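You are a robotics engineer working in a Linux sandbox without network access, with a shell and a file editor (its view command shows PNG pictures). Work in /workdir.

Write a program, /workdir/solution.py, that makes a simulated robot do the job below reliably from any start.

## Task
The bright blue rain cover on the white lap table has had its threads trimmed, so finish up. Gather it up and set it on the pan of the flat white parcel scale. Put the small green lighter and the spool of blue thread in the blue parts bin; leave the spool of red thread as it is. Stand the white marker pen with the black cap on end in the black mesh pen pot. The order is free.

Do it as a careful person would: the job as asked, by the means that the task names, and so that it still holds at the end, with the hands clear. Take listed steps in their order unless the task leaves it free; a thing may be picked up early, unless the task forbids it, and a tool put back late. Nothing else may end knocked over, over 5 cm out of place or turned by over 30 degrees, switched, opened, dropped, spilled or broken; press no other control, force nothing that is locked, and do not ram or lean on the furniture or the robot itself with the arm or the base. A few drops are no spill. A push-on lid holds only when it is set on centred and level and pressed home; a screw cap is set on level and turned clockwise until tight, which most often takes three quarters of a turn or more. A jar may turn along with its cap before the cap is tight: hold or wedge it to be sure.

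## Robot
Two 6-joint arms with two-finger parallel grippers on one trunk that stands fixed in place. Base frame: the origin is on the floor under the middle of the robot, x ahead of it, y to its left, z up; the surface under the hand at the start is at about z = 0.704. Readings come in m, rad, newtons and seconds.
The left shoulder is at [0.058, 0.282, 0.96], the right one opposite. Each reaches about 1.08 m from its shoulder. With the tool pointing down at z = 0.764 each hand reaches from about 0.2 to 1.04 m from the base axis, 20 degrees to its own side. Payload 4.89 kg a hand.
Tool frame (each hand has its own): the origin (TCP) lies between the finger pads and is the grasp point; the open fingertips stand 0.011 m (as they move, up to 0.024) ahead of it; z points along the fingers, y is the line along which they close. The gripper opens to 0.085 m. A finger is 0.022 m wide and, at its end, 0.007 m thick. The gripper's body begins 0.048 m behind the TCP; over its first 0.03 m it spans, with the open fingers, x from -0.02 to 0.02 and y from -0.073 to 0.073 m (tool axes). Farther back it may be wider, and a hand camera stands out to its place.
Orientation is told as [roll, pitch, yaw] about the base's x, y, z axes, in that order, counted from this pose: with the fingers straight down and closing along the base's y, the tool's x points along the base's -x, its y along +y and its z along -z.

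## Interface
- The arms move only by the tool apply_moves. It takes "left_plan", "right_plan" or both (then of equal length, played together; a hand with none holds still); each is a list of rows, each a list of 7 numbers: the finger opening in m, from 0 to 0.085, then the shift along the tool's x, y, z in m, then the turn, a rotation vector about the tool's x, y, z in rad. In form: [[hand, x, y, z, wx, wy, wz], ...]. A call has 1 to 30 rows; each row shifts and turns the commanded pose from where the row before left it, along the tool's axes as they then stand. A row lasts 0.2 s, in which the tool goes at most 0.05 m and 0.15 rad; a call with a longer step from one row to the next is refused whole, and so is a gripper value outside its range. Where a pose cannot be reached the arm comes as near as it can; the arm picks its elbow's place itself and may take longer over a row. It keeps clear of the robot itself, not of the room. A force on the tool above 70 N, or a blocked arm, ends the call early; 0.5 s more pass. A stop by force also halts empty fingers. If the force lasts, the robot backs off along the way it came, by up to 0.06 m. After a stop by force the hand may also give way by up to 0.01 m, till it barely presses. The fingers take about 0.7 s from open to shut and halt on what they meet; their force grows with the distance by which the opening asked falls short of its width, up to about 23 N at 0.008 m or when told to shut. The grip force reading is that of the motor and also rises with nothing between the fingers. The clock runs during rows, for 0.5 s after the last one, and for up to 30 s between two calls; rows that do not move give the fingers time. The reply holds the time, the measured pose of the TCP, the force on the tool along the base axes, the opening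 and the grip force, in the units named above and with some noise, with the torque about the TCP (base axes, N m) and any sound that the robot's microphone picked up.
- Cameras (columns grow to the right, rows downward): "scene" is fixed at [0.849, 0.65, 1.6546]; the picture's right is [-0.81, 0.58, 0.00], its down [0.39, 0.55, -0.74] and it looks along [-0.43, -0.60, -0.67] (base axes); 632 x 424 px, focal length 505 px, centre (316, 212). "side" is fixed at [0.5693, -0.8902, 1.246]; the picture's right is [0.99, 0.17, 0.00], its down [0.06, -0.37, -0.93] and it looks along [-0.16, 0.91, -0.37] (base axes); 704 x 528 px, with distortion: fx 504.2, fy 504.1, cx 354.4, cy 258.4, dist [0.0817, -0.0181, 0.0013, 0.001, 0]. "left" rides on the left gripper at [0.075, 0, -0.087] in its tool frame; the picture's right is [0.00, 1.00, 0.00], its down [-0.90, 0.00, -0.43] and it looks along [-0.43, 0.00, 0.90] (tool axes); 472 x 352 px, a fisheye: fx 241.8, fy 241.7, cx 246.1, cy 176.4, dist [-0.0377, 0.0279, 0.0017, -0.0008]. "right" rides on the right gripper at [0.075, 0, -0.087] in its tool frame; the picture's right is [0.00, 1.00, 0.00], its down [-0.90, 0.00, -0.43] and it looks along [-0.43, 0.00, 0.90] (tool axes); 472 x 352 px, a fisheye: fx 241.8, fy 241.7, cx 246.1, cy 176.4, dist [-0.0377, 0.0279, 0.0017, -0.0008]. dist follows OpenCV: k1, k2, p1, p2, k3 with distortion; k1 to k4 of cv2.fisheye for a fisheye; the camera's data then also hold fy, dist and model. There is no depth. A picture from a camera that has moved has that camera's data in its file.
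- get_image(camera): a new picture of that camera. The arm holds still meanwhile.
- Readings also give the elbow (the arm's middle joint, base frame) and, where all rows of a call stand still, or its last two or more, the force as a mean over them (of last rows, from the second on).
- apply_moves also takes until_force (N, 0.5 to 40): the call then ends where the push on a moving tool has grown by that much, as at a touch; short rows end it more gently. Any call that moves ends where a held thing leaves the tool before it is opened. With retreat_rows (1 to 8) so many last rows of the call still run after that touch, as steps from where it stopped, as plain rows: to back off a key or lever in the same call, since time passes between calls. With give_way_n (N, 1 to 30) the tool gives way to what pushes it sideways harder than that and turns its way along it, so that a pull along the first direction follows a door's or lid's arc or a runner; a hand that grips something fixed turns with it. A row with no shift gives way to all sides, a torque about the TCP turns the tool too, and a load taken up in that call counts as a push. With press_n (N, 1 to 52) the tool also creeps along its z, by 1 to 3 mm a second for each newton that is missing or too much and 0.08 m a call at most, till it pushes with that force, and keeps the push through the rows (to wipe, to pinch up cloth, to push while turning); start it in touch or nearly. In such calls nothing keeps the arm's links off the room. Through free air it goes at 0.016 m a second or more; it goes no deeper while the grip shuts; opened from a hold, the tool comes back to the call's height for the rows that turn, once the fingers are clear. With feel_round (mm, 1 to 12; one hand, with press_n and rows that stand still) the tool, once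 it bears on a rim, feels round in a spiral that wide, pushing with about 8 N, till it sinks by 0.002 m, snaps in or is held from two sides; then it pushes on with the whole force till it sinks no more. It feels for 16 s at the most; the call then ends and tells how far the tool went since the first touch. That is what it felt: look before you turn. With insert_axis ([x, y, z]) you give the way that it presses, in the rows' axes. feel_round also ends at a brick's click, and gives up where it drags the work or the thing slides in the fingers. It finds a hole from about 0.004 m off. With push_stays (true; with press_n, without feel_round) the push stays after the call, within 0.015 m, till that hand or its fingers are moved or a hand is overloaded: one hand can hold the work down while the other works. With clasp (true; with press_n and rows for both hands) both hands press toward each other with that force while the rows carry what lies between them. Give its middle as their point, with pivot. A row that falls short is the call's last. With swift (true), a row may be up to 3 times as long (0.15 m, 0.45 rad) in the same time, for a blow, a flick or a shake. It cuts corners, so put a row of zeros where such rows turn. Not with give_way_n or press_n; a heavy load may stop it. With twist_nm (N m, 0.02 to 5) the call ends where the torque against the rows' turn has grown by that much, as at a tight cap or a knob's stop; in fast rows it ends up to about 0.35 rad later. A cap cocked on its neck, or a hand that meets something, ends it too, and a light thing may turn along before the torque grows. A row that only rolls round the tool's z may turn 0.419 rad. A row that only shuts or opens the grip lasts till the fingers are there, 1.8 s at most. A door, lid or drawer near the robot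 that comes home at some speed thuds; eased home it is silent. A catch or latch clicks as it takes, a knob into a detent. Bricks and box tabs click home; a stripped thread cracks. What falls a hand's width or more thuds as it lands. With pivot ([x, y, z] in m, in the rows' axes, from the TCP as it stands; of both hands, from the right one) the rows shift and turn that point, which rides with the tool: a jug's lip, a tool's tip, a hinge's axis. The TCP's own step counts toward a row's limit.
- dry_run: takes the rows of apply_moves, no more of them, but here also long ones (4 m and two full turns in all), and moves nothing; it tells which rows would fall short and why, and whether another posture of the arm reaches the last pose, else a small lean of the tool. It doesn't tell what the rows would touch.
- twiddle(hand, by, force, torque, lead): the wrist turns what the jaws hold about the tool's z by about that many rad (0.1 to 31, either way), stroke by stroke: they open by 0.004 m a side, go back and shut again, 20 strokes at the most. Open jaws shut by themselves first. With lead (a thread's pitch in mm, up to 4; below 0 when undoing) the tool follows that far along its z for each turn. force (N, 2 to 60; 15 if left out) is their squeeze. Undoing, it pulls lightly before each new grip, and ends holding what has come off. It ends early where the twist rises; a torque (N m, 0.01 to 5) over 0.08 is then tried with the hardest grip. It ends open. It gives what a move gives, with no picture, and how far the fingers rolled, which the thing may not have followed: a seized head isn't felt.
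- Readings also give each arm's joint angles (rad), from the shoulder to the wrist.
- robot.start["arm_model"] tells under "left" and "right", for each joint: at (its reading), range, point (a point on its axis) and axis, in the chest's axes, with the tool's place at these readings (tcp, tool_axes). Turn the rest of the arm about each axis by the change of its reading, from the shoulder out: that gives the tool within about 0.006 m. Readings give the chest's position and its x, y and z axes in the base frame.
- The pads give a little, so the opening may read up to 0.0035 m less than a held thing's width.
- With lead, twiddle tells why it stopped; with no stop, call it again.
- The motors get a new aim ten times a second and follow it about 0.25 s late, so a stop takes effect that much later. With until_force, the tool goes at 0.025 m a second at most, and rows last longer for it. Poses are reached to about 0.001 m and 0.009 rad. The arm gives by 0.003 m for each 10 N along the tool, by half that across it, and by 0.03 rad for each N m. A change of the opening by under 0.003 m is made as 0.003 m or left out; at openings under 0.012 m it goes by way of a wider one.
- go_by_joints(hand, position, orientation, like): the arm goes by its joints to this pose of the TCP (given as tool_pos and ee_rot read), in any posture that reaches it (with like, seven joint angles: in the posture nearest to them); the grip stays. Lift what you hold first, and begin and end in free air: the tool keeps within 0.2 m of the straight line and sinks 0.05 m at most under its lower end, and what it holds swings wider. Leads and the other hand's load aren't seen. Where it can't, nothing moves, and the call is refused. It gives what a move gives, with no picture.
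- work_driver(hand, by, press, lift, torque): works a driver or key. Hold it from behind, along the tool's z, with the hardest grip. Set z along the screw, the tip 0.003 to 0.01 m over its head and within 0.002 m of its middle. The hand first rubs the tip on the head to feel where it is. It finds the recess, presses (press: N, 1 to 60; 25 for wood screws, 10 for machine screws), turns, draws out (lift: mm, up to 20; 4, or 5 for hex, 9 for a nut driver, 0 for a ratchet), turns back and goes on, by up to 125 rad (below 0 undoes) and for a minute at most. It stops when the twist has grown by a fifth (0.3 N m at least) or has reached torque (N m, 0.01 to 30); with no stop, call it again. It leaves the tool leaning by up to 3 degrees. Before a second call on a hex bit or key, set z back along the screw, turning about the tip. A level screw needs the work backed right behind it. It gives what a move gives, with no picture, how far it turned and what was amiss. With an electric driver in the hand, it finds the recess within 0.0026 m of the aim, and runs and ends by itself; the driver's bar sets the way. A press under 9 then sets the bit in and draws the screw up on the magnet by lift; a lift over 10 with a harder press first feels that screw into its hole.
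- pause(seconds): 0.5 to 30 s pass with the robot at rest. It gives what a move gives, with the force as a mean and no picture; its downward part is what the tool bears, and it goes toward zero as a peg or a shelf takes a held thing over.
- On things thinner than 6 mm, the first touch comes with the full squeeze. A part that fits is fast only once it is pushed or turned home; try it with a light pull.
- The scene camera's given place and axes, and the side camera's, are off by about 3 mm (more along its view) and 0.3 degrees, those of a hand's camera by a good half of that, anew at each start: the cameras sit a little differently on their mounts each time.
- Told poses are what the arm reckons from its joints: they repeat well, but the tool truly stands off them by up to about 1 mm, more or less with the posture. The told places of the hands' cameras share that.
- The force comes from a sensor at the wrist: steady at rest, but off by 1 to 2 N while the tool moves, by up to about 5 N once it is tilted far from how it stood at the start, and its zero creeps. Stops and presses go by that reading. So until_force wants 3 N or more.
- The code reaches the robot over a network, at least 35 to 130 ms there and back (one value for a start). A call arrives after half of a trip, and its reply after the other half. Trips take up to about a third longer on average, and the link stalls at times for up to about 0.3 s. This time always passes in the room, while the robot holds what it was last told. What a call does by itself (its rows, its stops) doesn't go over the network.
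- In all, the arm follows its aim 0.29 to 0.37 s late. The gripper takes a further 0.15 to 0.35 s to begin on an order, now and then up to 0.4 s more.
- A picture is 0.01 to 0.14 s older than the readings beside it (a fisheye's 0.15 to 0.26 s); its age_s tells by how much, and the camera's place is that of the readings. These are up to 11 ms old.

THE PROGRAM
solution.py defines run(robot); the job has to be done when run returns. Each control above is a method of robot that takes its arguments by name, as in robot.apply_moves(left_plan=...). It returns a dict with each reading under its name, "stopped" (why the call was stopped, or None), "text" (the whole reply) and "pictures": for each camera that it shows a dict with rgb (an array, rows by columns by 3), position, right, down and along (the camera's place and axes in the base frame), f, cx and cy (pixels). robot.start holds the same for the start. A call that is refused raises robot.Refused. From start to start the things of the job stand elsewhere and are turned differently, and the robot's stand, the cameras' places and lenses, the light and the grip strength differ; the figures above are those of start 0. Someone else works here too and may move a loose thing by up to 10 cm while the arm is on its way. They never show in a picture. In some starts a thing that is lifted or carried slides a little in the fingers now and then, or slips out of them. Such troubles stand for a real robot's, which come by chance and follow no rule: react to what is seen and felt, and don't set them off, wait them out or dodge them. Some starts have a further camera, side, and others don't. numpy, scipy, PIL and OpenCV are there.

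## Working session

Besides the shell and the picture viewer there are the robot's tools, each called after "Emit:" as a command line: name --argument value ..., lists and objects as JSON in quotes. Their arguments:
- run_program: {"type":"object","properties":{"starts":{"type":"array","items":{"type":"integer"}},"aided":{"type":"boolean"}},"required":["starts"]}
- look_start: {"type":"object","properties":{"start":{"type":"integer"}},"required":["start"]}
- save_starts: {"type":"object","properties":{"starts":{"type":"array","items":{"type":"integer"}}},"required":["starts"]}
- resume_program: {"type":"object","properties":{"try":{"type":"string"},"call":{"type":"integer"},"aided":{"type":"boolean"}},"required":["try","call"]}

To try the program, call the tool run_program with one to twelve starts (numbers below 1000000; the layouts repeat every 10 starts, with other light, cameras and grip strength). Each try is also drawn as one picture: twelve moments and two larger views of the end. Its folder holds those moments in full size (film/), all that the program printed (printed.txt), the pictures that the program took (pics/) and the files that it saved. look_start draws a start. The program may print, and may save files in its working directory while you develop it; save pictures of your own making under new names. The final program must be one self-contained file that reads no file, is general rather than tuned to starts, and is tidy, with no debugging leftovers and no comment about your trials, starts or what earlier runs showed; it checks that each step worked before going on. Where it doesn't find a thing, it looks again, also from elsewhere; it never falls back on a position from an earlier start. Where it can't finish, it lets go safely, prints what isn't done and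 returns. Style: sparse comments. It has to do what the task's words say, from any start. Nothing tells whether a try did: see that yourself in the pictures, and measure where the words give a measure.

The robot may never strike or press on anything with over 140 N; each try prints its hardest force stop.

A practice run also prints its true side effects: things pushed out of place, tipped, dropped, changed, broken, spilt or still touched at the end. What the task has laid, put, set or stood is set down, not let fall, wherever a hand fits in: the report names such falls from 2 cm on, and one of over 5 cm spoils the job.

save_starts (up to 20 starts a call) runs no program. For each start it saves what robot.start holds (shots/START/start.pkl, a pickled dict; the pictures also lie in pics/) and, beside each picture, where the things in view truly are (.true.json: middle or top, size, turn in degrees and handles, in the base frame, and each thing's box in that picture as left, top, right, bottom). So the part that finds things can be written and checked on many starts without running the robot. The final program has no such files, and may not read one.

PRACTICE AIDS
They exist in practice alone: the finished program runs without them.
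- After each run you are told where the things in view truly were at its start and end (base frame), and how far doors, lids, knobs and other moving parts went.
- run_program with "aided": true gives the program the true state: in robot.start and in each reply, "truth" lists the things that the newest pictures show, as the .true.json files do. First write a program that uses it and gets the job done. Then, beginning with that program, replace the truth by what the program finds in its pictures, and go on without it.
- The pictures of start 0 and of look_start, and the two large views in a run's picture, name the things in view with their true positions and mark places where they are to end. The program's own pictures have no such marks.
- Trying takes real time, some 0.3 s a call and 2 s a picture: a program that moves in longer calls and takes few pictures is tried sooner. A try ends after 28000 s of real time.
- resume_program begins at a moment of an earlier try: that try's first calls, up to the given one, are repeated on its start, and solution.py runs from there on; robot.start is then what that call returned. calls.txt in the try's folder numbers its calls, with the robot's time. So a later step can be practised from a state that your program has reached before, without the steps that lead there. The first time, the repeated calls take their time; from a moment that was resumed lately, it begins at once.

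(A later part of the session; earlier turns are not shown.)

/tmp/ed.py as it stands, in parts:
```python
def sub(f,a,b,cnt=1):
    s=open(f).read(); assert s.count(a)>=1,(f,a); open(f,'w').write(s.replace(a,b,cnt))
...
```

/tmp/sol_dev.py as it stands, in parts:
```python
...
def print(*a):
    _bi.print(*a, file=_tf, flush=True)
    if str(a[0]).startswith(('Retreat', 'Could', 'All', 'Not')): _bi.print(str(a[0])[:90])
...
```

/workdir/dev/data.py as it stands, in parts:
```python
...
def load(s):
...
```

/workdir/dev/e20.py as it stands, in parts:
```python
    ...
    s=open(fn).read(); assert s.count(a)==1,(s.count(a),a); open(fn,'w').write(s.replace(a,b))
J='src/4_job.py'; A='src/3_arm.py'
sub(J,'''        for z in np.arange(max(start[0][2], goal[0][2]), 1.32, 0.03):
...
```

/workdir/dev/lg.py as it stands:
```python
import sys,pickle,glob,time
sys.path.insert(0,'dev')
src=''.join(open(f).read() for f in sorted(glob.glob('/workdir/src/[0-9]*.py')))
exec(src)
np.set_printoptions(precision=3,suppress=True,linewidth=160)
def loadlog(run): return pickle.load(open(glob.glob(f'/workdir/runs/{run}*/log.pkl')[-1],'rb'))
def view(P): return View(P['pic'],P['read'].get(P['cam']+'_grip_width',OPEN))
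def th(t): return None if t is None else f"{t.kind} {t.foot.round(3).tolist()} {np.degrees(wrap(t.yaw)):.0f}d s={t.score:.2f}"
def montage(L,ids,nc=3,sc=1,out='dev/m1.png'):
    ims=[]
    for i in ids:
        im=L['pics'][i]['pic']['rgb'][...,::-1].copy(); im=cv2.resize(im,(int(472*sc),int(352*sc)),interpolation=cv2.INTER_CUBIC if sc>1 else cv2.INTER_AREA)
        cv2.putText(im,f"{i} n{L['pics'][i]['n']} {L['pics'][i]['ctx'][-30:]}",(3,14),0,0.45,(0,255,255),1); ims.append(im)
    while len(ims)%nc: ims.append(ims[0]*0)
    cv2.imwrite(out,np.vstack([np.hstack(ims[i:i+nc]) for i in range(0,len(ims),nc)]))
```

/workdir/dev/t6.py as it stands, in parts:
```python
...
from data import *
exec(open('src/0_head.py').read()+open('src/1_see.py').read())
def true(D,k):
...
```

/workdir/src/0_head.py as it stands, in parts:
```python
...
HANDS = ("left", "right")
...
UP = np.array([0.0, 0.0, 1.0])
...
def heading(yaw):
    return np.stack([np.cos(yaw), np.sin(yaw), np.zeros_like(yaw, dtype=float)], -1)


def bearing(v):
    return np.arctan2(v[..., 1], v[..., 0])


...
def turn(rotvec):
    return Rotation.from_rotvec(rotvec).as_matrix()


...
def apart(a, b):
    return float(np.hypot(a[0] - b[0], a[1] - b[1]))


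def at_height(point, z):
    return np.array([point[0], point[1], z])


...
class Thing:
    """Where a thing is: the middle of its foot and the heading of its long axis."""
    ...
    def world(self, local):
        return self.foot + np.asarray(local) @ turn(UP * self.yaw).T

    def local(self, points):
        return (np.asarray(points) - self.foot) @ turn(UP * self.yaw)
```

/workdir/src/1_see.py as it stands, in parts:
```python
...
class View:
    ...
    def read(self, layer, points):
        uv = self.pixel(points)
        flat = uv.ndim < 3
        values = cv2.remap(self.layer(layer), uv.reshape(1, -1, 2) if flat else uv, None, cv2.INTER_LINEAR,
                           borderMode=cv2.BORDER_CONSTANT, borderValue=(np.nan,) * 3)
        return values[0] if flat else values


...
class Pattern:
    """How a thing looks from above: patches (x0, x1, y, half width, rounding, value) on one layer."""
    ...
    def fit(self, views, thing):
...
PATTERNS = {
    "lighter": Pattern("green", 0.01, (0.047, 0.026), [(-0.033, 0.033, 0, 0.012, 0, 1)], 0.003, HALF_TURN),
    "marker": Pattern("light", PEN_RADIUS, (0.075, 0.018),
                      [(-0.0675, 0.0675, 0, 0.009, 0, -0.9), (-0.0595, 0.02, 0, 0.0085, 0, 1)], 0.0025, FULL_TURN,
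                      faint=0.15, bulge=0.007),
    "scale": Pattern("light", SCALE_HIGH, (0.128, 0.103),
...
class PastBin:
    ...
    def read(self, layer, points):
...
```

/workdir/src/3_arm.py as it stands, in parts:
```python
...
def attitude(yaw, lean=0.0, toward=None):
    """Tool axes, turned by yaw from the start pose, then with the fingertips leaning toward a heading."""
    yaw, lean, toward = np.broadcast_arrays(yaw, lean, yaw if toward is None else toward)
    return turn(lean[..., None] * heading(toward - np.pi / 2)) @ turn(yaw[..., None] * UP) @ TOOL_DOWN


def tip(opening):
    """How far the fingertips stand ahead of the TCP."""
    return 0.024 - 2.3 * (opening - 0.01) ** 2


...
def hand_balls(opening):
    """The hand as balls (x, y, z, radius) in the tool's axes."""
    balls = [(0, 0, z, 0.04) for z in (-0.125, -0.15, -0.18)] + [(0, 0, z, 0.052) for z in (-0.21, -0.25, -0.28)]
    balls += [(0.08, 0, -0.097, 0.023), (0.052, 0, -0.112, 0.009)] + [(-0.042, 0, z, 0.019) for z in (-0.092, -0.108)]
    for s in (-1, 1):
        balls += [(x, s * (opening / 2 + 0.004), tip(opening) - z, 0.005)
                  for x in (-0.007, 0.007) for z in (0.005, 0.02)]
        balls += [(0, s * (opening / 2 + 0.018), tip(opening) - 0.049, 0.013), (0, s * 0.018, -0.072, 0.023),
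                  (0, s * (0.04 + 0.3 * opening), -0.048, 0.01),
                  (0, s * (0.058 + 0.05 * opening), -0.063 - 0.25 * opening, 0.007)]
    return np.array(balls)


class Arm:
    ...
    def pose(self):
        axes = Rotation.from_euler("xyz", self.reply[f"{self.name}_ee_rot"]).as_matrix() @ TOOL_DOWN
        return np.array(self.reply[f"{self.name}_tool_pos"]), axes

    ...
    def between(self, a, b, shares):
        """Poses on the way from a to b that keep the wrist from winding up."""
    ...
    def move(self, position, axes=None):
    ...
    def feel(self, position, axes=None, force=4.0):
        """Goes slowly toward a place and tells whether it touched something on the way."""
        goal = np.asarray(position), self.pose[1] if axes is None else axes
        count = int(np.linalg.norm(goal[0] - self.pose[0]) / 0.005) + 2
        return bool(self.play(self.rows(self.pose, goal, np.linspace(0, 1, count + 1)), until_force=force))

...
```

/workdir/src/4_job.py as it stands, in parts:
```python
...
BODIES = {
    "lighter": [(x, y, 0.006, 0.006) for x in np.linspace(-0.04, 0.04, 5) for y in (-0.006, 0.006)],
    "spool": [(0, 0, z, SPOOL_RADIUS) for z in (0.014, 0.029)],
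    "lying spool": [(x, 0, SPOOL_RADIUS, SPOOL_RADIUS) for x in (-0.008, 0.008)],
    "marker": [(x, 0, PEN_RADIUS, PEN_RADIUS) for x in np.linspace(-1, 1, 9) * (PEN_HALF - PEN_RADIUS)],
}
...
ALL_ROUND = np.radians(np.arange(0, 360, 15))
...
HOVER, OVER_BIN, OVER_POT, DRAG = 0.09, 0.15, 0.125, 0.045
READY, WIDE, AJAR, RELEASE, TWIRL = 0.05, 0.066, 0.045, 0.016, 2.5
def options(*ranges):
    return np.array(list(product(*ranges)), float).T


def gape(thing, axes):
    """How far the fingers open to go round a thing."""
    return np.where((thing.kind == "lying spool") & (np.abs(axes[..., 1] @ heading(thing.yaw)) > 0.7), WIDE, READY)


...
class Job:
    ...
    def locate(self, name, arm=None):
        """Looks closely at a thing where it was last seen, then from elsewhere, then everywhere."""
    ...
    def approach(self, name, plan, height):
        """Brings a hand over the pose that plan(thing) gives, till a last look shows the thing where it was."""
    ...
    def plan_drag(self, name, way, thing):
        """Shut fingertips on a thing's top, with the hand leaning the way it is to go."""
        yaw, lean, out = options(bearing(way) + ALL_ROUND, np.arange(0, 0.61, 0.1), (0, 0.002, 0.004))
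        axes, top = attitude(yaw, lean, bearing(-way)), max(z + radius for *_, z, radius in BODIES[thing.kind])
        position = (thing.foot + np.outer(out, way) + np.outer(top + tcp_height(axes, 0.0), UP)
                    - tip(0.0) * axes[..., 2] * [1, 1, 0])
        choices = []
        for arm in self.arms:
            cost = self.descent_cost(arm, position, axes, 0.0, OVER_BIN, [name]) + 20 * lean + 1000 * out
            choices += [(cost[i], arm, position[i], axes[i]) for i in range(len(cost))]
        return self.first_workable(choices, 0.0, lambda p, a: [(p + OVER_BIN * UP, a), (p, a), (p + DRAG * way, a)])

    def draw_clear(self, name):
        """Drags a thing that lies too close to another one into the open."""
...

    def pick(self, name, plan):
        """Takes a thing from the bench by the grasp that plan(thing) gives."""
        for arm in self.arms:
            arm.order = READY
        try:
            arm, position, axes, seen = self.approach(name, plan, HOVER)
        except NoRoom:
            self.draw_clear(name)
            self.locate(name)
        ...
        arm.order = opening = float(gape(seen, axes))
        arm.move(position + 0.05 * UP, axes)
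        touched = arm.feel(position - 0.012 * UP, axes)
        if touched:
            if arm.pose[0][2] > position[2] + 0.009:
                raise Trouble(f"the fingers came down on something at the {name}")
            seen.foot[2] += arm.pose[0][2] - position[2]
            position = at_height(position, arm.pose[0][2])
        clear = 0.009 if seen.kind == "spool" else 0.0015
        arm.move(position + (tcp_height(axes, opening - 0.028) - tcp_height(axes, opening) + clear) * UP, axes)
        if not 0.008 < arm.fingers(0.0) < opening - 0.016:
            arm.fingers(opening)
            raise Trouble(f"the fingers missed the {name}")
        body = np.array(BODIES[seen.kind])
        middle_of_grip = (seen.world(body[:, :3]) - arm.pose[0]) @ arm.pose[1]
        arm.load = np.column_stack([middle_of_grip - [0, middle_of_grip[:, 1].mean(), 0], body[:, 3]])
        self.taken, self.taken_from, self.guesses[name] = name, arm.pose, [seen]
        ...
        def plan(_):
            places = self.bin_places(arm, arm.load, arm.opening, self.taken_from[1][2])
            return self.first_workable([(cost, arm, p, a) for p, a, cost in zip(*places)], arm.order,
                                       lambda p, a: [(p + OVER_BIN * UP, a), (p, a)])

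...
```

```bash
cd /workdir; cat dev/x_wall.py dev/hook.py dev/tr.sh dev/ed.py; ls runs; cat dev/t35.py; cat dev/t36.py
```

```text
# ---- practice: lay things against the bin, then do the normal steps
NSET=1
def HOOK(wrapm, st, LOG):
    wrapm(Job, 'draw_clear', lambda s, a, r: 'dragged')
    FOOT={'bin':(0.117,0.0735,0),'pot':(0.04,0.04,0.04),'marker':(0.0675,0.009,0),'lighter':(0.04,0.012,0),'spool':(0.014,0.014,0.014),'lying spool':(0.0215,0.014,0),'scale':(0.11,0.085,0.02)}
    def gap(t,u):
        a,b,r=FOOT[t.kind]; g=grid([(-a,a+1e-6),(-b,b+1e-6)],0,0.002).reshape(-1,3); o=t.world(g[slab(g[:,0],g[:,1],-a,a,b,r)<=0.001])
        a,b,r=FOOT[u.kind]; l=u.local(o); return slab(l[:,0],l[:,1],-a,a,b,r).min()
    def target(J,rng,name,kind,lo,hi,parallel):
        T=J.room.things; box=T['bin']
        for _ in range(20000):
            t=Thing(kind,box.foot+[*rng.uniform(-0.2,0.2,2),0],rng.uniform(-3.14,3.14)*(kind!='spool')); l=box.local(t.foot)
            side=abs(l[0])<0.085
            if not (side or abs(l[1])<0.04): continue
            n=heading(box.yaw+(np.pi/2*np.sign(l[1]) if side else np.pi*(l[0]<0)))
            if parallel: t.yaw=bearing(n)+np.pi/2+rng.normal()*0.05
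            if (lo<gap(t,box)<hi and all(gap(t,u)>0.07 for k,u in T.items() if k not in (name,'bin')) and -0.1<T['scale'].local(t.foot)[0]<0.14
                    and T['scale'].local(t.foot)[1]<T['scale'].local(box.foot)[1]+0.05): return t,n
        raise Trouble('no target')
    def carry(J,name,t):
        real=J.room.things[name]; J.room.things[name]=t
        try: arm,p,a=J.plan_grasp(name,t)
        finally: J.room.things[name]=real
        def plan(x):
            ch=[]
            for k in (np.arange(0,6.28,0.5) if x.kind=='spool' else (0,np.pi)):
                y=Thing(x.kind,x.foot,x.yaw+k); q,b=y.world(t.local(p)),turn(UP*(y.yaw-t.yaw))@a
                ch.append((float(J.descent_cost(arm,q[None],b[None],float(gape(t,a)),HOVER,[name])[0]),arm,q,b))
            return J.first_workable(ch,READY,lambda p,a:[(p+HOVER*UP,a),(p,a)])
        J.pick(name,plan); J.travel(arm,p+0.16*UP,a); arm.move(p+0.04*UP,a); arm.feel(p-0.01*UP,a,3.0); J.let_go(arm,arm.opening+0.015); arm.move(p+0.16*UP,a)
        arm.fingers(READY); J.room.things[name]=t
    def lighter(J,rng):
        J.locate('bin'); J.locate('lighter'); t,n=target(J,rng,'lighter','lighter',0.05,0.055,True); carry(J,'lighter',t); t=J.locate('lighter')
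        g=gap(t,J.room.things['bin']); end=Thing('lighter',t.foot-n*(g-0.003),t.yaw); J.room.things['lighter']=end
        arm,p,a=J.plan_drag('lighter',n,end); s=p+n*(g-0.003); J.travel(arm,s+0.15*UP,a); arm.fingers(0.0); arm.move(s+0.03*UP,a); arm.feel(s-0.015*UP,a)
        arm.drag(-n*(g-0.003)); print('   drag force',arm.reply[arm.name+'_wrist_force']); arm.move(arm.pose[0]+0.15*UP); arm.fingers(READY)
        print('SETUP lighter gap',round(gap(J.locate('lighter'),J.room.things['bin']),4),'from',round(g,4))
    def spool(J,rng):
        J.locate('bin'); x=J.locate('spool'); mode=rng.choice(['standing','parallel','any'],p=[0.2,0.4,0.4])
        if mode!='standing':
            arm,_=J.pick('spool',partial(J.plan_grasp,'spool')); p,a=J.taken_from
            B=[turn(a[:,1]*k)@a for k in (-0.8,0.8)]; b=min(B,key=lambda b:float(J.descent_cost(arm,(p+0.01*UP)[None],b[None],0.03,0.09,load=NOTHING)[0]))
            arm.move(p+0.09*UP,b); arm.feel(p-0.02*UP,b,3.0); J.let_go(arm,0.034); arm.play([[0.034,0,0,0,0,0,0]]*5); arm.move(p+0.12*UP,b); arm.fingers(READY); x=J.locate('spool')
        for _ in range(6):
            t,n=target(J,rng,'spool',x.kind,0.002,0.008,mode=='parallel')
            try: carry(J,'spool',t); break
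            except NoRoom: pass
        print('SETUP spool',mode,x.kind,t.foot.round(3))
    def work(J):
        rng=np.random.default_rng(int(J.robot.start['pictures']['left']['rgb'].sum())); J.survey(); left=[]
        for name,setup in (('lighter',lighter),('spool',spool))[:NSET]:
            ok=J.attempt(partial(setup,J,rng)); print('SETUP',name,'ok' if ok else 'FAILED')
            if name in J.room.things:
                t=J.room.things.pop(name); J.guesses[name]=[Thing(name,t.foot+[*rng.normal(size=2)*0.03,0])]
            for _ in range(3):
                J.attempt(partial(J.put_in_bin,name))
                if J.attempt(partial(J.is_in_bin,name)): break
            else: left.append(name)
        return left
    Job.work = work


# ---- dev hook
import pickle as _pk, time as _tm
_run0 = run
import builtins as _bi
_tf = open('trace.txt', 'w')
def print(*a):
    _bi.print(*a, file=_tf, flush=True)
    if str(a[0]).startswith(('Retreat', 'Could', 'All', 'Not')): _bi.print(str(a[0])[:90])
def run(robot):
    LOG = {'pics': [], 'start': robot.start, 'truth': {}}
    st = {'last': robot.start, 'n': 0, 'ctx': ''}
    def brief(o, names=('marker pen', 'thread lighter', 'thread spool', 'pen pot', 'parts bin', 'bright blue rain cover')):
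        for t in o.get('truth') or []:
            k = t['name'] + ('R' if t['name'] == 'thread spool' and t['centre'][1] < -0.17 else '')
            old = LOG['truth'].get(k); LOG['truth'][k] = t
            if old and k in names and 'centre' in t and np.linalg.norm(np.subtract(t['centre'], old['centre'])) > 0.004 and t['centre'][2] < 0.77:
                print(f"   [{st['n']}] TRUE {k}: {old['centre']} -> {t['centre']} tilt {t.get('tilt')}")
    def inhand(o):
        J = st.get('job')
        if not J or 'left_tool_pos' not in o: return
        for a in J.arms:
            if not len(a.load): st[a.name] = None; continue
            nm = {'lighter': 'thread lighter', 'spool': 'thread spool', 'marker': 'marker pen'}[J.taken]
            p = np.array(o[a.name + '_tool_pos']); ax = Rotation.from_euler('xyz', o[a.name + '_ee_rot']).as_matrix() @ TOOL_DOWN
            for t in o.get('truth') or []:
                if t['name'] == nm and np.linalg.norm(t['centre'] - p) < 0.09 and o[a.name + '_grip_width'] > 0.008 and a.order == 0:
                    c = (t['centre'] - p) @ ax; old = st.get(a.name); old = a.load[:, :3].mean(0) if old is None else old
                    if np.linalg.norm(c - old) > (0.003 if st.get(a.name) is not None else 0.012): print(f"   [{st['n']}] INHAND {nm} {old.round(3)} -> {c.round(3)} {st['ctx'][-20:]}")
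                    st[a.name] = c
    j0 = Job.__init__
    def j1(s, r): j0(s, r); st['job'] = s
    Job.__init__ = j1
    class R:
        start = robot.start; Refused = robot.Refused
        def __getattr__(s, n):
            def f(**k):
                o = getattr(robot, n)(**k); st['n'] += 1; brief(o); inhand(o)
                if n == 'get_image':
                    c = k['camera']; L = st['last']
                    LOG['pics'].append(dict(n=st['n'], cam=c, pic=o['pictures'][c], truth=o.get('truth'), ctx=st['ctx'], read={a: b for a, b in L.items() if a.startswith(('left_', 'right_'))}))
                elif n == 'dry_run':
                    if 'fall short' in o['text']: print(f"   [{st['n']}] dry:", o['text'][:170])
                else:
                    st['last'] = o
                    if o['stopped']:
                        h = 'left' if 'left_plan' in k else 'right'
                        print(f"   [{st['n']}] t={o['time']} stop:", o['stopped'][:75], o[h + '_tool_pos'], o[h + '_wrist_force'], o[h + '_grip_width'])
                return o
            return f
    def wrapm(cls, name, show):
        f0 = getattr(cls, name)
        def f(self, *a, **k):
            old = st['ctx']; st['ctx'] = old + '/' + name + ''.join(':' + x for x in a if isinstance(x, str))
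            try:
                r = f0(self, *a, **k)
                if show: print(f"[{st['n']}] t={st['last']['time']} {st['ctx']}", show(self, a, r))
                return r
            finally: st['ctx'] = old
        setattr(cls, name, f)
    th = lambda t: None if t is None else f"{t.kind} {t.foot.round(3).tolist()} {np.degrees(wrap(t.yaw)):.0f}d s={t.score:.2f}"
    wrapm(Job, 'survey', lambda s, a, r: f"floor {s.room.floor:.4f} shelf {s.room.shelf:.4f}\n" + '\n'.join(f'      {n}: {th(t)}' for n, t in s.room.things.items()))
    wrapm(Job, 'spot', lambda s, a, r: th(r))
    def fw(s, a, r):
        c = [x[0] for x in a[0] if x[2] is r[1]]
        return f"{r[0].name} p={r[1].round(3).tolist()} z={r[2][:,2].round(2).tolist()} x={r[2][:,0].round(2).tolist()} cost={min(c):.1f}"
    wrapm(Job, 'first_workable', fw)
    for n in ('put_in_bin', 'stand_marker', 'weigh_cover', 'locate', 'refresh', 'recover', 'pinch_cover'): wrapm(Job, n, None)
    wrapm(Job, 'approach', lambda s, a, r: th(r[3]))
    wrapm(Job, 'pick', lambda s, a, r: f"w={r[0].opening}")
    wrapm(Job, 'find_cover', lambda s, a, r: None if r is None else f"{r.mean(0).round(3).tolist()} n={len(r)}")
    for n in ('is_in_bin', 'marker_stands', 'cover_on_pan'): wrapm(Job, n, lambda s, a, r: r)
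    lg0 = Job.let_go
    def lg1(s, arm, o):
        if 'truth' in robot.start: arm.picture()
        return lg0(s, arm, o)
    Job.let_go = lg1
    wrapm(Job, 'let_go', lambda s, a, r: a[0].pose[0].tolist())
    if 'HOOK' in globals(): HOOK(wrapm, st, LOG)
    try: _run0(R())
    finally: _pk.dump(LOG, open('log.pkl', 'wb'))
#!/bin/bash
# tr.sh run_glob [from] [to] : short trace
grep -v 'refresh:\|dry:\|changed by as much' /workdir/runs/$1/trace.txt | sed -e 's#/put_in_bin:#/B:#;s#/stand_marker#/M#;s#/weigh_cover#/C#;s#/first_workable#/fw#;s#/pick:[a-z]*#/pk#;s#/approach:#/ap:#;s#/locate:[a-z]*#/loc#;s#/spot:[a-z]*##;s#, #,#g' | cut -c1-170 | sed -n "${2:-1},${3:-999}p"
def sub(f,a,b,cnt=1):
    s=open(f).read(); assert s.count(a)>=1,(f,a); open(f,'w').write(s.replace(a,b,cnt))
def between(f,a,b,new):
    s=open(f).read(); i=s.index(a); j=s.index(b,i); open(f,'w').write(s[:i]+new+s[j:])
002_start7
003_start6
004_start3
005_start20
005_start21
005_start22
005_start23
005_start24
005_start25
005_start26
005_start27
005_start28
005_start29
006_start30
007_start40
007_start42
007_start50
007_start52
007_start60
007_start62
007_start70
007_start72
007_start80
007_start90
008_start31
008_start32
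008_start34
008_start37
009_start100
009_start101
009_start102
009_start103
009_start104
009_start105
009_start107
009_start108
009_start109
010_start110
010_start111
010_start112
010_start113
010_start114
010_start115
010_start116
010_start117
010_start118
010_start119
011_start112
012_start120
012_start121
012_start122
012_start123
012_start124
012_start125
012_start126
012_start127
012_start128
012_start129
013_start123
014_start130
014_start132
014_start134
014_start137
014_start138
014_start139
015_start140
015_start141
015_start142
015_start143
015_start144
015_start145
015_start146
015_start147
015_start148
015_start149
016_start150
016_start151
016_start152
016_start153
016_start154
016_start155
016_start156
016_start157
016_start158
016_start159
017_start160
017_start161
017_start162
017_start163
017_start164
017_start165
017_start166
017_start167
017_start168
017_start169
018_start170
018_start171
018_start172
018_start173
018_start174
018_start175
018_start176
018_start177
018_start178
018_start179
019_start0
019_start1
019_start4
019_start6
020_start1
020_start3
020_start5
020_start9
exec(open('/workdir/dev/mj.py').read())
from multiprocessing import Pool
FOOT={'bin':(0.117,0.0735,0),'pot':(0.04,0.04,0.04),'marker':(0.0675,0.009,0),'lighter':(0.04,0.012,0),'spool':(0.014,0.014,0.014),'lying spool':(0.0215,0.014,0),'scale':(0.11,0.085,0.02)}
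def outline(t):
    a,b,r=FOOT[t.kind]; g=grid([(-a,a+1e-6),(-b,b+1e-6)],0,0.002).reshape(-1,3); return t.world(g[slab(g[:,0],g[:,1],-a,a,b,r)<=0.001])
def gap(t,u):
    a,b,r=FOOT[u.kind]; l=u.local(outline(t)); return slab(l[:,0],l[:,1],-a,a,b,r).min()
def scene(s,seed,kind,by):
    rng=np.random.default_rng(seed); L,J=mkjob(f'012_start{s}'); T=J.room.things; sc=T['scale']; name=kind.split()[-1]
    T.pop(name)
    if name!='lighter': T.pop('lighter')
    if name=='marker': T.pop('spool')
    while True:
        t=Thing(kind,T[by].foot+[*rng.uniform(-0.2,0.2,2),0],rng.uniform(-3.14,3.14)*(kind!='spool'))
        if 0<gap(t,T[by])<0.02 and all(gap(t,u)>0 for u in T.values()) and -0.14<sc.local(t.foot)[0]<0.2: break
    T[name]=t; return J,name,t,gap(t,T[by])
def one(arg):
    J,name,t,g=scene(*arg)
    def fw(ch,o,poses):
        if not ch: raise Trouble()
        J.last=min(ch,key=lambda c:c[0]); return J.last[1:]
    J.first_workable=fw
    try: J.plan_marker(t) if name=='marker' else J.plan_grasp(name,t); c=round(J.last[0])
    except Trouble: c=999
    return c
if __name__=='__main__':
    with Pool(2) as p:
        for kind,by in (('lighter','bin'),('spool','bin'),('lying spool','bin'),('lighter','scale'),('lying spool','scale')):
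            C=np.array(p.map(one,[(s,100*s+i,kind,by) for s in range(120,130) for i in range(3)])); print(kind,by,'infeasible',(C>=100).sum(),'of',len(C),np.sort(C[C<100])[::3],flush=True)
exec(open('/workdir/dev/t35.py').read().split("def one")[0])
def one(arg):
    J,name,t,g=scene(*arg)
    def fw(ch,o,poses):
        J.last=min(ch,key=lambda c:c[0]); J.way=poses(*J.last[2:]); raise NoRoom()
    J.first_workable=fw
    try: J.plan_grasp(name,t)
    except NoRoom: c=J.last[0]
    if c<100: return None
    try: J.draw_clear(name)
    except NoRoom: pass
    d=J.last[0]; w=J.way[2][0]-J.way[1][0]; lean=np.arccos(-J.last[3][2,2]); xw=abs(J.last[3][:,0]@unit(w))
    t.foot=t.foot+w; g2=gap(t,J.room.things[arg[3]])
    try: J.plan_grasp(name,t)
    except NoRoom: c2=J.last[0]
    return f"{arg[0]} gap {g:.3f} grasp {c:.0f} drag {d:.0f} lean {lean:.1f} x.way {xw:.1f} -> gap {g2:.3f} grasp {c2:.0f}"
if __name__=='__main__':
    with Pool(2) as p:
        for kind,by in (('lighter','bin'),('spool','bin'),('lying spool','bin')):
            print(kind); print('\n'.join(r for r in p.map(one,[(s,100*s+i,kind,by) for s in range(120,130) for i in range(5)]) if r),flush=True)
```

```bash
cd /workdir; bash dev/tr.sh 020_start3 9; echo ------; bash dev/tr.sh 020_start9 9; cat dev/mj.py
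```

```text
[49] t=67.6 /loc bin [0.332,0.387,0.701] -151d s=0.97
[52] t=73.9 /loc lighter [0.294,0.191,0.701] 161d s=0.96
[54] t=80.5 /fw right p=[0.335,0.227,0.729] z=[-0.41,0.06,-0.91] x=[-0.89,-0.23,0.39] cost=22.0
[55] t=80.5 /pk/ap:lighter/fw right p=[0.298,0.186,0.729] z=[-0.23,0.35,-0.91] x=[-0.76,0.52,0.39] cost=0.2
[58] t=87.6 /pk/ap:lighter lighter [0.292,0.189,0.701] 160d s=0.96
[63] t=96.6 /pk w=0.025
   [66] TRUE thread lighter: [0.338,0.231,0.865] -> [0.338,0.231,0.744] tilt 1
   [67] TRUE thread lighter: [0.338,0.231,0.744] -> [0.338,0.23,0.706] tilt 1
[69] t=105.8 /let_go [0.3352,0.2262,0.7304]
[75] t=120.3 /loc lighter [0.331,0.225,0.701] 15d s=0.96
[77] t=125.8 /fw right p=[0.313,0.258,0.739] z=[-0.1,0.17,-0.98] x=[-0.48,0.86,0.2] cost=7.1
   [83] TRUE thread lighter: [0.338,0.231,0.706] -> [0.317,0.268,0.706] tilt 0
   drag force [0.9,-1.5,4.9]
[89] t=159.8 /loc lighter [0.312,0.262,0.701] 14d s=0.96
SETUP lighter gap 0.0034 from 0.0451
SETUP lighter ok
[92] t=165.4 /B:lighter/loc bin [0.332,0.387,0.701] -150d s=0.97
[95] t=171.0 /B:lighter/loc lighter [0.311,0.263,0.701] 14d s=0.96
[97] t=177.2 /B:lighter/pk/draw_clear:lighter/ap:lighter/fw right p=[0.314,0.259,0.739] z=[-0.1,0.17,-0.98] x=[-0.49,0.85,0.2] cost=7.1
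[103] t=190.7 /B:lighter/pk/draw_clear:lighter/ap:lighter/loc lighter [0.308,0.263,0.701] 14d s=0.96
[104] t=190.7 /B:lighter/pk/draw_clear:lighter/ap:lighter/fw right p=[0.31,0.259,0.739] z=[-0.1,0.17,-0.98] x=[-0.49,0.85,0.2] cost=8.9
[107] t=198.2 /B:lighter/pk/draw_clear:lighter/ap:lighter lighter [0.308,0.263,0.701] 14d s=0.96
   [111] TRUE thread lighter: [0.317,0.268,0.706] -> [0.321,0.265,0.706] tilt 0
[113] t=213.5 /B:lighter/pk/draw_clear:lighter dragged
[117] t=225.3 /B:lighter/pk/loc lighter [0.316,0.26,0.701] 13d s=0.96
Retreating: there is no room for the hand
[121] t=232.5 /is_in_bin:lighter bin [0.333,0.386,0.701] -150d s=0.97
[124] t=234.6 /is_in_bin:lighter bin [0.333,0.386,0.701] -150d s=0.97
[127] t=238.7 /is_in_bin:lighter bin [0.333,0.387,0.701] -150d s=0.98
[127] t=238.7 /is_in_bin:lighter False
[130] t=240.3 /B:lighter/loc bin [0.332,0.387,0.701] -150d s=0.97
[133] t=245.7 /B:lighter/loc lighter [0.316,0.264,0.701] 13d s=0.95
[135] t=253.3 /B:lighter/pk/draw_clear:lighter/ap:lighter/fw right p=[0.317,0.262,0.738] z=[-0.05,0.09,-1.0] x=[-0.5,0.86,0.1] cost=6.5
[141] t=266.8 /B:lighter/pk/draw_clear:lighter/ap:lighter/loc lighter [0.312,0.261,0.701] 13d s=0.96
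[142] t=266.8 /B:lighter/pk/draw_clear:lighter/ap:lighter/fw right p=[0.313,0.259,0.738] z=[-0.05,0.09,-1.0] x=[-0.5,0.86,0.1] cost=5.9
[145] t=274.2 /B:lighter/pk/draw_clear:lighter/ap:lighter lighter [0.312,0.261,0.701] 13d s=0.96
   [149] TRUE thread lighter: [0.321,0.265,0.706] -> [0.325,0.261,0.706] tilt 0
[151] t=289.3 /B:lighter/pk/draw_clear:lighter dragged
[155] t=302.3 /B:lighter/pk/loc lighter [0.321,0.26,0.701] 13d s=0.95
[157] t=309.6 /B:lighter/pk/ap:lighter/fw right p=[0.346,0.262,0.729] z=[-0.38,0.17,-0.91] x=[-0.92,0.04,0.39] cost=37.8
[161] t=317.6 /B:lighter/pk/ap:lighter lighter [0.318,0.26,0.701] 13d s=0.96
   [162] t=319.0 stop: stopped in row 2 (right hand): the force on the tool passed its limit at 70 [0.3435,0.2617,0.7924] [0.6,0.2,0.3] 0.0503
Retreating: the right hand was stopped: stopped in row 2 (right hand): the force on the tool passed its limit at 70 N (the readings are from after the stop); the commande
[167] t=330.5 /is_in_bin:lighter bin [0.331,0.385,0.701] -149d s=0.98
[170] t=332.6 /is_in_bin:lighter bin [0.331,0.386,0.701] -149d s=0.97
[173] t=336.9 /is_in_bin:lighter bin [0.331,0.387,0.701] -149d s=0.97
[173] t=336.9 /is_in_bin:lighter False
[176] t=344.1 /B:lighter/loc bin [0.332,0.385,0.701] -150d s=0.98
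[179] t=346.7 /B:lighter/loc lighter [0.32,0.256,0.701] 13d s=0.96
[181] t=352.6 /B:lighter/pk/ap:lighter/fw right p=[0.345,0.258,0.729] z=[-0.38,0.17,-0.91] x=[-0.92,0.04,0.39] cost=35.4
[184] t=359.7 /B:lighter/pk/ap:lighter lighter [0.318,0.26,0.701] 13d s=0.97
   [185] t=361.1 stop: stopped in row 2 (right hand): the force on the tool passed its limit at 70 [0.3447,0.2613,0.7901] [0.9,-1.1,2.1] 0.0503
Retreating: the right hand was stopped: stopped in row 2 (right hand): the force on the tool passed its limit at 70 N (the readings are from after the stop); the commande
[190] t=372.6 /is_in_bin:lighter bin [0.33,0.387,0.701] -149d s=0.98
[193] t=374.6 /is_in_bin:lighter bin [0.331,0.386,0.701] -150d s=0.97
[196] t=379.0 /is_in_bin:lighter bin [0.331,0.388,0.701] -149d s=0.97
[196] t=379.0 /is_in_bin:lighter False
Not done: lighter
------
[49] t=64.9 /loc bin [0.798,0.342,0.699] 131d s=0.96
[52] t=67.4 /loc lighter [0.655,0.273,0.699] 104d s=0.97
[53] t=67.4 /fw left p=[0.686,0.254,0.726] z=[-0.02,0.41,-0.91] x=[-0.4,0.83,0.39] cost=21.4
[54] t=67.4 /pk/ap:lighter/fw left p=[0.652,0.267,0.726] z=[0.17,0.38,-0.91] x=[0.03,0.92,0.39] cost=0.2
[57] t=74.0 /pk/ap:lighter lighter [0.653,0.274,0.699] 104d s=0.96
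[62] t=82.6 /pk w=0.0247
   [65] TRUE thread lighter: [0.683,0.27,0.862] -> [0.683,0.271,0.743] tilt 0
   [66] TRUE thread lighter: [0.683,0.271,0.743] -> [0.683,0.27,0.706] tilt 0
[68] t=90.7 /let_go [0.6863,0.2542,0.7296]
[73] t=97.4 /loc lighter [0.687,0.262,0.699] 114d s=0.96
[74] t=97.4 /fw left p=[0.713,0.285,0.736] z=[0.08,0.07,-1.0] x=[0.75,0.65,0.1] cost=6.1
   [80] TRUE thread lighter: [0.683,0.27,0.706] -> [0.71,0.294,0.706] tilt 0
   drag force [-2.1,-1.5,5.6]
[85] t=124.9 /loc lighter [0.714,0.285,0.699] 114d s=0.96
SETUP lighter gap 0.0099 from 0.0403
SETUP lighter ok
[88] t=128.0 /B:lighter/loc bin [0.799,0.345,0.699] 131d s=0.97
[91] t=130.3 /B:lighter/loc lighter [0.715,0.285,0.699] 113d s=0.97
[92] t=130.3 /B:lighter/pk/ap:lighter/fw left p=[0.721,0.26,0.726] z=[0.1,0.4,-0.91] x=[-0.13,0.91,0.39] cost=38.4
[96] t=136.8 /B:lighter/pk/ap:lighter lighter [0.711,0.286,0.699] 114d s=0.95
   [100] TRUE parts bin: [0.799,0.347,0.763] -> [0.813,0.356,0.763] tilt 0
   [100] TRUE thread lighter: [0.71,0.294,0.706] -> [0.715,0.299,0.706] tilt 1
   [101] INHAND thread lighter [0.014 0.    0.03 ] -> [ 0.026 -0.002  0.036] lighter/pk
[101] t=145.4 /B:lighter/pk w=0.0247
[102] t=145.4 /B:lighter/ap:bin/fw left p=[0.811,0.32,0.749] z=[0.01,-0.15,-0.99] x=[-0.08,-0.99,0.15] cost=9.1
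[111] t=161.6 /B:lighter/ap:bin/loc bin [0.816,0.357,0.699] 127d s=0.97
[112] t=161.6 /B:lighter/ap:bin/fw left p=[0.826,0.335,0.74] z=[0.03,-0.29,-0.96] x=[-0.14,-0.95,0.29] cost=8.9
[115] t=167.1 /B:lighter/ap:bin bin [0.814,0.355,0.699] 127d s=0.94
   [116] TRUE thread lighter: [0.824,0.299,0.862] -> [0.825,0.301,0.72] tilt 11
   [117] TRUE thread lighter: [0.825,0.301,0.72] -> [0.825,0.301,0.716] tilt 9
   [119] TRUE thread lighter: [0.825,0.301,0.716] -> [0.824,0.302,0.71] tilt 0
[119] t=176.6 /B:lighter/let_go [0.8264,0.3366,0.7429]
[123] t=182.0 /is_in_bin:lighter bin [0.813,0.355,0.699] 126d s=0.96
[123] t=182.0 /is_in_bin:lighter True
All done.
exec(open('/workdir/dev/lg.py').read())
import os
class FakeRobot:
    class Refused(Exception): pass
    def __init__(s,start): s.start=start
    def dry_run(s,**k): return {'text':'ok'}
NM={'marker pen':'marker','pen pot':'pot','parts bin':'bin','parcel scale':'scale','thread lighter':'lighter'}
def mkjob(run):
    L=loadlog(run); J=Job(FakeRobot(L['start'])); fn=f'/tmp/room_{run}.pkl'
    if not os.path.exists(fn): pickle.dump(Room([view(P) for P in L['pics'][:30]]).__dict__,open(fn,'wb'))
    J.room=Room.__new__(Room); J.room.__dict__=pickle.load(open(fn,'rb'))
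    for P in [{'truth':[L['truth']['parcel scale']]}]+L['pics'][:30]:
        for t in P['truth']:
            k=NM.get(t['name']) or {'thread spool':'red spool' if t['centre'][1]<-0.17 else 'spool'}.get(t['name']) if 'centre' in t else None
            if k: J.room.things[k]=Thing(k.split()[-1],at_height(t['centre'],0.7),np.radians(t.get('yaw',0))+{'scale':np.pi/2,'bin':-np.pi/2}.get(k,0))
    return L,J
```

```bash
cd /workdir; sed -n 94,104p runs/020_start9/calls.txt | cut -c1-260; grep -n "^ *\[9[6-9]\]\|^ *\[10[01]\]" runs/020_start9/trace.txt | cut -c1-250; cat dev/lg.py
```

```text
94 135.6 s apply_moves
95 136.8 s apply_moves
96 136.9 s get_image
97 138.0 s apply_moves
98 141.2 s apply_moves
99 142.2 s apply_moves
100 143.9 s apply_moves
101 145.4 s apply_moves
102 145.9 s dry_run
103 146.1 s dry_run
104 147.9 s apply_moves
35:[96] t=136.8 /put_in_bin:lighter/pick:lighter/approach:lighter lighter [0.711, 0.286, 0.699] 114d s=0.95
36:   [98] t=141.2 stop: stopped in row 13 (left hand): the force on the tool changed by as much as  [0.7175, 0.261, 0.7278] [-0.3, 1.1, 1.2] 0.0499
37:   [100] TRUE parts bin: [0.799, 0.347, 0.763] -> [0.813, 0.356, 0.763] tilt 0
38:   [100] TRUE thread lighter: [0.71, 0.294, 0.706] -> [0.715, 0.299, 0.706] tilt 1
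39:   [101] INHAND thread lighter [0.014 0.    0.03 ] -> [ 0.026 -0.002  0.036] lighter/pick:lighter
40:[101] t=145.4 /put_in_bin:lighter/pick:lighter w=0.0247
import sys,pickle,glob,time
sys.path.insert(0,'dev')
src=''.join(open(f).read() for f in sorted(glob.glob('/workdir/src/[0-9]*.py')))
exec(src)
np.set_printoptions(precision=3,suppress=True,linewidth=160)
def loadlog(run): return pickle.load(open(glob.glob(f'/workdir/runs/{run}*/log.pkl')[-1],'rb'))
def view(P): return View(P['pic'],P['read'].get(P['cam']+'_grip_width',OPEN))
def th(t): return None if t is None else f"{t.kind} {t.foot.round(3).tolist()} {np.degrees(wrap(t.yaw)):.0f}d s={t.score:.2f}"
def montage(L,ids,nc=3,sc=1,out='dev/m1.png'):
    ims=[]
    for i in ids:
        im=L['pics'][i]['pic']['rgb'][...,::-1].copy(); im=cv2.resize(im,(int(472*sc),int(352*sc)),interpolation=cv2.INTER_CUBIC if sc>1 else cv2.INTER_AREA)
        cv2.putText(im,f"{i} n{L['pics'][i]['n']} {L['pics'][i]['ctx'][-30:]}",(3,14),0,0.45,(0,255,255),1); ims.append(im)
    while len(ims)%nc: ims.append(ims[0]*0)
    cv2.imwrite(out,np.vstack([np.hstack(ims[i:i+nc]) for i in range(0,len(ims),nc)]))
```

```bash
cd /workdir; cat > dev/t38.py <<'E'
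exec(open('/workdir/dev/lg.py').read())
rows=[]
for run in sorted(glob.glob('runs/01[259]_start*')+glob.glob('runs/020_start*')):
    try: L=pickle.load(open(run+'/log.pkl','rb'))
    except Exception: continue
    for P in L['pics'][30:]:
        if 'lighter' not in P['ctx'] or P['cam'] not in HANDS: continue
        t=[t for t in P['truth'] or [] if t['name']=='thread lighter' and abs(t['centre'][2]-0.706)<0.001]
        if not t or 'is_in' in P['ctx'] or ':bin' in P['ctx']: continue
        t=t[0]; T=Thing('lighter',at_height(t['centre'],0.7),np.radians(t['yaw'])); v=view(P); r=[]
        for h in (0.01,0.008,0.006):
            PATTERNS['lighter'].height=h
            f=max((PATTERNS['lighter'].fit([v],Thing('lighter',T.foot,T.yaw+k)) for k in (0,np.pi/2)),key=lambda f:f.score)
            n=heading(f.yaw+np.pi/2); e=v.eye-T.foot; n*=np.sign(n@e)
            r+=[(f.foot-T.foot)@n*1000,f.score]
        if r[1]>0.7: rows.append([n@e/e[2]]+r)
R=np.array(rows); print(len(R))
for lo,hi in ((0,0.15),(0.15,0.3),(0.3,0.5),(0.5,2)):
    m=(R[:,0]>=lo)&(R[:,0]<hi); print(lo,hi,m.sum(),R[m,1:].mean(0),R[m,1::2].std(0))
E
python3 dev/t38.py
```

```text
103
0 0.15 47 [0.297 0.96  0.247 0.962 0.181 0.962] [1.176 1.182 1.196]
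0.15 0.3 20 [-0.108  0.941 -0.519  0.941 -1.065  0.94 ] [1.596 1.51  1.747]
0.3 0.5 36 [ 1.302  0.964  0.441  0.963 -0.427  0.962] [1.445 1.413 1.383]
0.5 2 0 [nan nan nan nan nan nan] [nan nan nan]/workdir/dev/t38.py:19: RuntimeWarning: Mean of empty slice.
  m=(R[:,0]>=lo)&(R[:,0]<hi); print(lo,hi,m.sum(),R[m,1:].mean(0),R[m,1::2].std(0))
numpy/_core/_methods.py:136: RuntimeWarning: invalid value encountered in divide
  ret = um.true_divide(
numpy/_core/_methods.py:222: RuntimeWarning: Degrees of freedom <= 0 for slice
  ret = _var(a, axis=axis, dtype=dtype, out=out, ddof=ddof,
numpy/_core/_methods.py:180: RuntimeWarning: invalid value encountered in divide
  arrmean = um.true_divide(arrmean, div, out=arrmean,
numpy/_core/_methods.py:211: RuntimeWarning: invalid value encountered in divide
  ret = um.true_divide(
```

```bash
cd /workdir; cp -r src /tmp/src_v4; cat > /tmp/e.py <<'E'
import sys; sys.path.insert(0,'dev')
from ed import *
sub('src/1_see.py','Pattern("green", 0.01, ','Pattern("green", 0.008, ')
sub('src/3_arm.py','''        balls += [(0, s * (opening / 2 + 0.018), tip(opening) - 0.049, 0.013), (0, s * 0.018, -0.072, 0.023),
                  (0, s * (0.04 + 0.3 * opening), -0.048, 0.01),
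                  (0, s * (0.058 + 0.05 * opening), -0.063 - 0.25 * opening, 0.007)]
''','''        balls += [(0, s * (opening / 2 + 0.018), tip(opening) - 0.049, 0.013), (0, s * 0.018, -0.072, 0.023)]
        for x in (-0.007, 0.007):
            balls += [(x, s * (0.04 + 0.3 * opening), -0.048, 0.01),
                      (x, s * (0.058 + 0.05 * opening), -0.063 - 0.25 * opening, 0.007)]
''')
between('src/4_job.py','        yaw, lean, out = options(bearing(way)','        choices = []\n','''        yaw, lean, out = options(bearing(way) + ALL_ROUND, np.arange(0, 0.61, 0.1), np.arange(0, 0.0121, 0.003))
        axes, top = attitude(yaw, lean, bearing(-way)), max(z + radius for *_, z, radius in BODIES[thing.kind])
        lowest = [0, 0, tip(0.0)] - np.tanh(20 * axes[:, 2]) * [0.011, 0.007, 0]
        position = thing.foot + np.outer(out, way) + top * UP - np.einsum("nij,nj->ni", axes, lowest)
''')
sub('src/4_job.py','+ 20 * lean + 1000 * out','+ 20 * lean + 3000 * out')
between('src/4_job.py','    def pick(self, name, plan):','        clear = 0.009 if','''    def straddle(self, name, plan):
        """Brings open fingers down round a thing, in the grasp that plan(thing) gives."""
        for arm in self.arms:
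            arm.order = READY
        arm, position, axes, seen = self.approach(name, plan, HOVER)
        thing = self.room.things[name]
        position, axes = seen.world(thing.local(position)), turn(UP * (seen.yaw - thing.yaw)) @ axes
        arm.order = float(gape(seen, axes))
        arm.move(position + HOVER * UP, axes)
        if arm.feel(position - 0.012 * UP, axes):
            if arm.pose[0][2] > position[2] + 0.009:
                arm.move(position + HOVER * UP, axes)
                wedged = apart(self.locate(name, arm).foot, seen.foot) < 0.008
                raise (NoRoom if wedged else Trouble)(f"the hand came down on something at the {name}")
            seen.foot[2] += arm.pose[0][2] - position[2]
            position = at_height(position, arm.pose[0][2])
        return arm, position, axes, seen

    def pick(self, name, plan):
        """Takes a thing from the bench, after drawing it clear if there is no room round it."""
        for drags_left in (2, 1, 0):
            try:
                arm, position, axes, seen = self.straddle(name, plan)
                break
            except NoRoom:
                if not drags_left:
                    raise
                self.draw_clear(name)
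                self.locate(name)
        opening = arm.order
''')
E
python3 /tmp/e.py; ./build.sh; sed -n '/def straddle/,/def let_go/p' src/4_job.py; time python3 dev/t35.py; time python3 dev/t36.py
```

```text
1480 solution.py
    def straddle(self, name, plan):
        """Brings open fingers down round a thing, in the grasp that plan(thing) gives."""
        for arm in self.arms:
            arm.order = READY
        arm, position, axes, seen = self.approach(name, plan, HOVER)
        thing = self.room.things[name]
        position, axes = seen.world(thing.local(position)), turn(UP * (seen.yaw - thing.yaw)) @ axes
        arm.order = float(gape(seen, axes))
        arm.move(position + HOVER * UP, axes)
        if arm.feel(position - 0.012 * UP, axes):
            if arm.pose[0][2] > position[2] + 0.009:
                arm.move(position + HOVER * UP, axes)
                wedged = apart(self.locate(name, arm).foot, seen.foot) < 0.008
                raise (NoRoom if wedged else Trouble)(f"the hand came down on something at the {name}")
            seen.foot[2] += arm.pose[0][2] - position[2]
            position = at_height(position, arm.pose[0][2])
        return arm, position, axes, seen

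    def pick(self, name, plan):
        """Takes a thing from the bench, after drawing it clear if there is no room round it."""
        for drags_left in (2, 1, 0):
            try:
                arm, position, axes, seen = self.straddle(name, plan)
                break
            except NoRoom:
                if not drags_left:
                    raise
                self.draw_clear(name)
                self.locate(name)
        opening = arm.order
        clear = 0.009 if seen.kind == "spool" else 0.0015
        arm.move(position + (tcp_height(axes, opening - 0.028) - tcp_height(axes, opening) + clear) * UP, axes)
        if not 0.008 < arm.fingers(0.0) < opening - 0.016:
            arm.fingers(opening)
            raise Trouble(f"the fingers missed the {name}")
        body = np.array(BODIES[seen.kind])
        middle_of_grip = (seen.world(body[:, :3]) - arm.pose[0]) @ arm.pose[1]
        arm.load = np.column_stack([middle_of_grip - [0, middle_of_grip[:, 1].mean(), 0], body[:, 3]])
        self.taken, self.taken_from, self.guesses[name] = name, arm.pose, [seen]
        del self.room.things[name]
        arm.move(arm.pose[0] + HOVER * UP)
        if not self.holds(arm):
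            raise Trouble(f"the {name} slipped out")
        return arm, seen.kind

    def let_go(self, arm, opening):
lighter bin infeasible 9 of 30 [16 17 18 19 23 26 30]
spool bin infeasible 1 of 30 [16 18 19 20 22 23 26 28 29 35]
lying spool bin infeasible 2 of 30 [18 19 20 23 24 25 27 29 35 42]
lighter scale infeasible 2 of 30 [13 14 14 15 15 16 16 19 23 35]
lying spool scale infeasible 0 of 30 [14 15 16 18 19 19 20 21 22 26]
lighter
122 gap 0.006 grasp 138 drag 25 lean 0.6 x.way 0.0 -> gap 0.051 grasp 28
123 gap 0.018 grasp 135 drag 13 lean 0.2 x.way 1.0 -> gap 0.061 grasp 18
124 gap 0.012 grasp 137 drag 8 lean 0.0 x.way 1.0 -> gap 0.056 grasp 36
124 gap 0.014 grasp 135 drag 1 lean 0.0 x.way 1.0 -> gap 0.059 grasp 16
124 gap 0.018 grasp 127 drag 112 lean nan x.way 0.3 -> gap 0.062 grasp 125
125 gap 0.018 grasp 133 drag 13 lean 0.2 x.way 1.0 -> gap 0.062 grasp 21
126 gap 0.019 grasp 140 drag 14 lean 0.6 x.way 0.2 -> gap 0.064 grasp 20
127 gap 0.001 grasp 129 drag 115 lean 0.0 x.way 1.0 -> gap 0.046 grasp 127
127 gap 0.000 grasp 130 drag 119 lean 0.0 x.way 1.0 -> gap 0.045 grasp 127
128 gap 0.014 grasp 135 drag 10 lean 0.4 x.way 0.9 -> gap 0.059 grasp 16
129 gap 0.020 grasp 134 drag 3 lean 0.0 x.way 1.0 -> gap 0.065 grasp 14
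129 gap 0.005 grasp 134 drag 19 lean 0.6 x.way 0.0 -> gap 0.050 grasp 19
129 gap 0.004 grasp 134 drag 42 lean 0.3 x.way 1.0 -> gap 0.049 grasp 23
spool
127 gap 0.001 grasp 137 drag 138 lean 0.6 x.way 0.0 -> gap 0.046 grasp 127
127 gap 0.011 grasp 132 drag 124 lean 0.0 x.way 1.0 -> gap 0.056 grasp 127
128 gap 0.000 grasp 136 drag 121 lean 0.0 x.way 1.0 -> gap 0.045 grasp 43
lying spool
127 gap 0.018 grasp 128 drag 111 lean 0.0 x.way 1.0 -> gap 0.063 grasp 127
127 gap 0.016 grasp 128 drag 113 lean 0.0 x.way 1.0 -> gap 0.060 grasp 127
127 gap 0.004 grasp 138 drag 126 lean 0.6 x.way 0.0 -> gap 0.048 grasp 127
127 gap 0.018 grasp 128 drag 113 lean 0.0 x.way 1.0 -> gap 0.062 grasp 127
128 gap 0.003 grasp 137 drag 111 lean 0.0 x.way 1.0 -> gap 0.048 grasp 40
real	1m42.143s
user	3m10.737s
sys	0m3.195s
/workdir/dev/t36.py:12: RuntimeWarning: invalid value encountered in arccos
  d=J.last[0]; w=J.way[2][0]-J.way[1][0]; lean=np.arccos(-J.last[3][2,2]); xw=abs(J.last[3][:,0]@unit(w))

real	1m43.500s
user	3m10.581s
sys	0m4.005s
```

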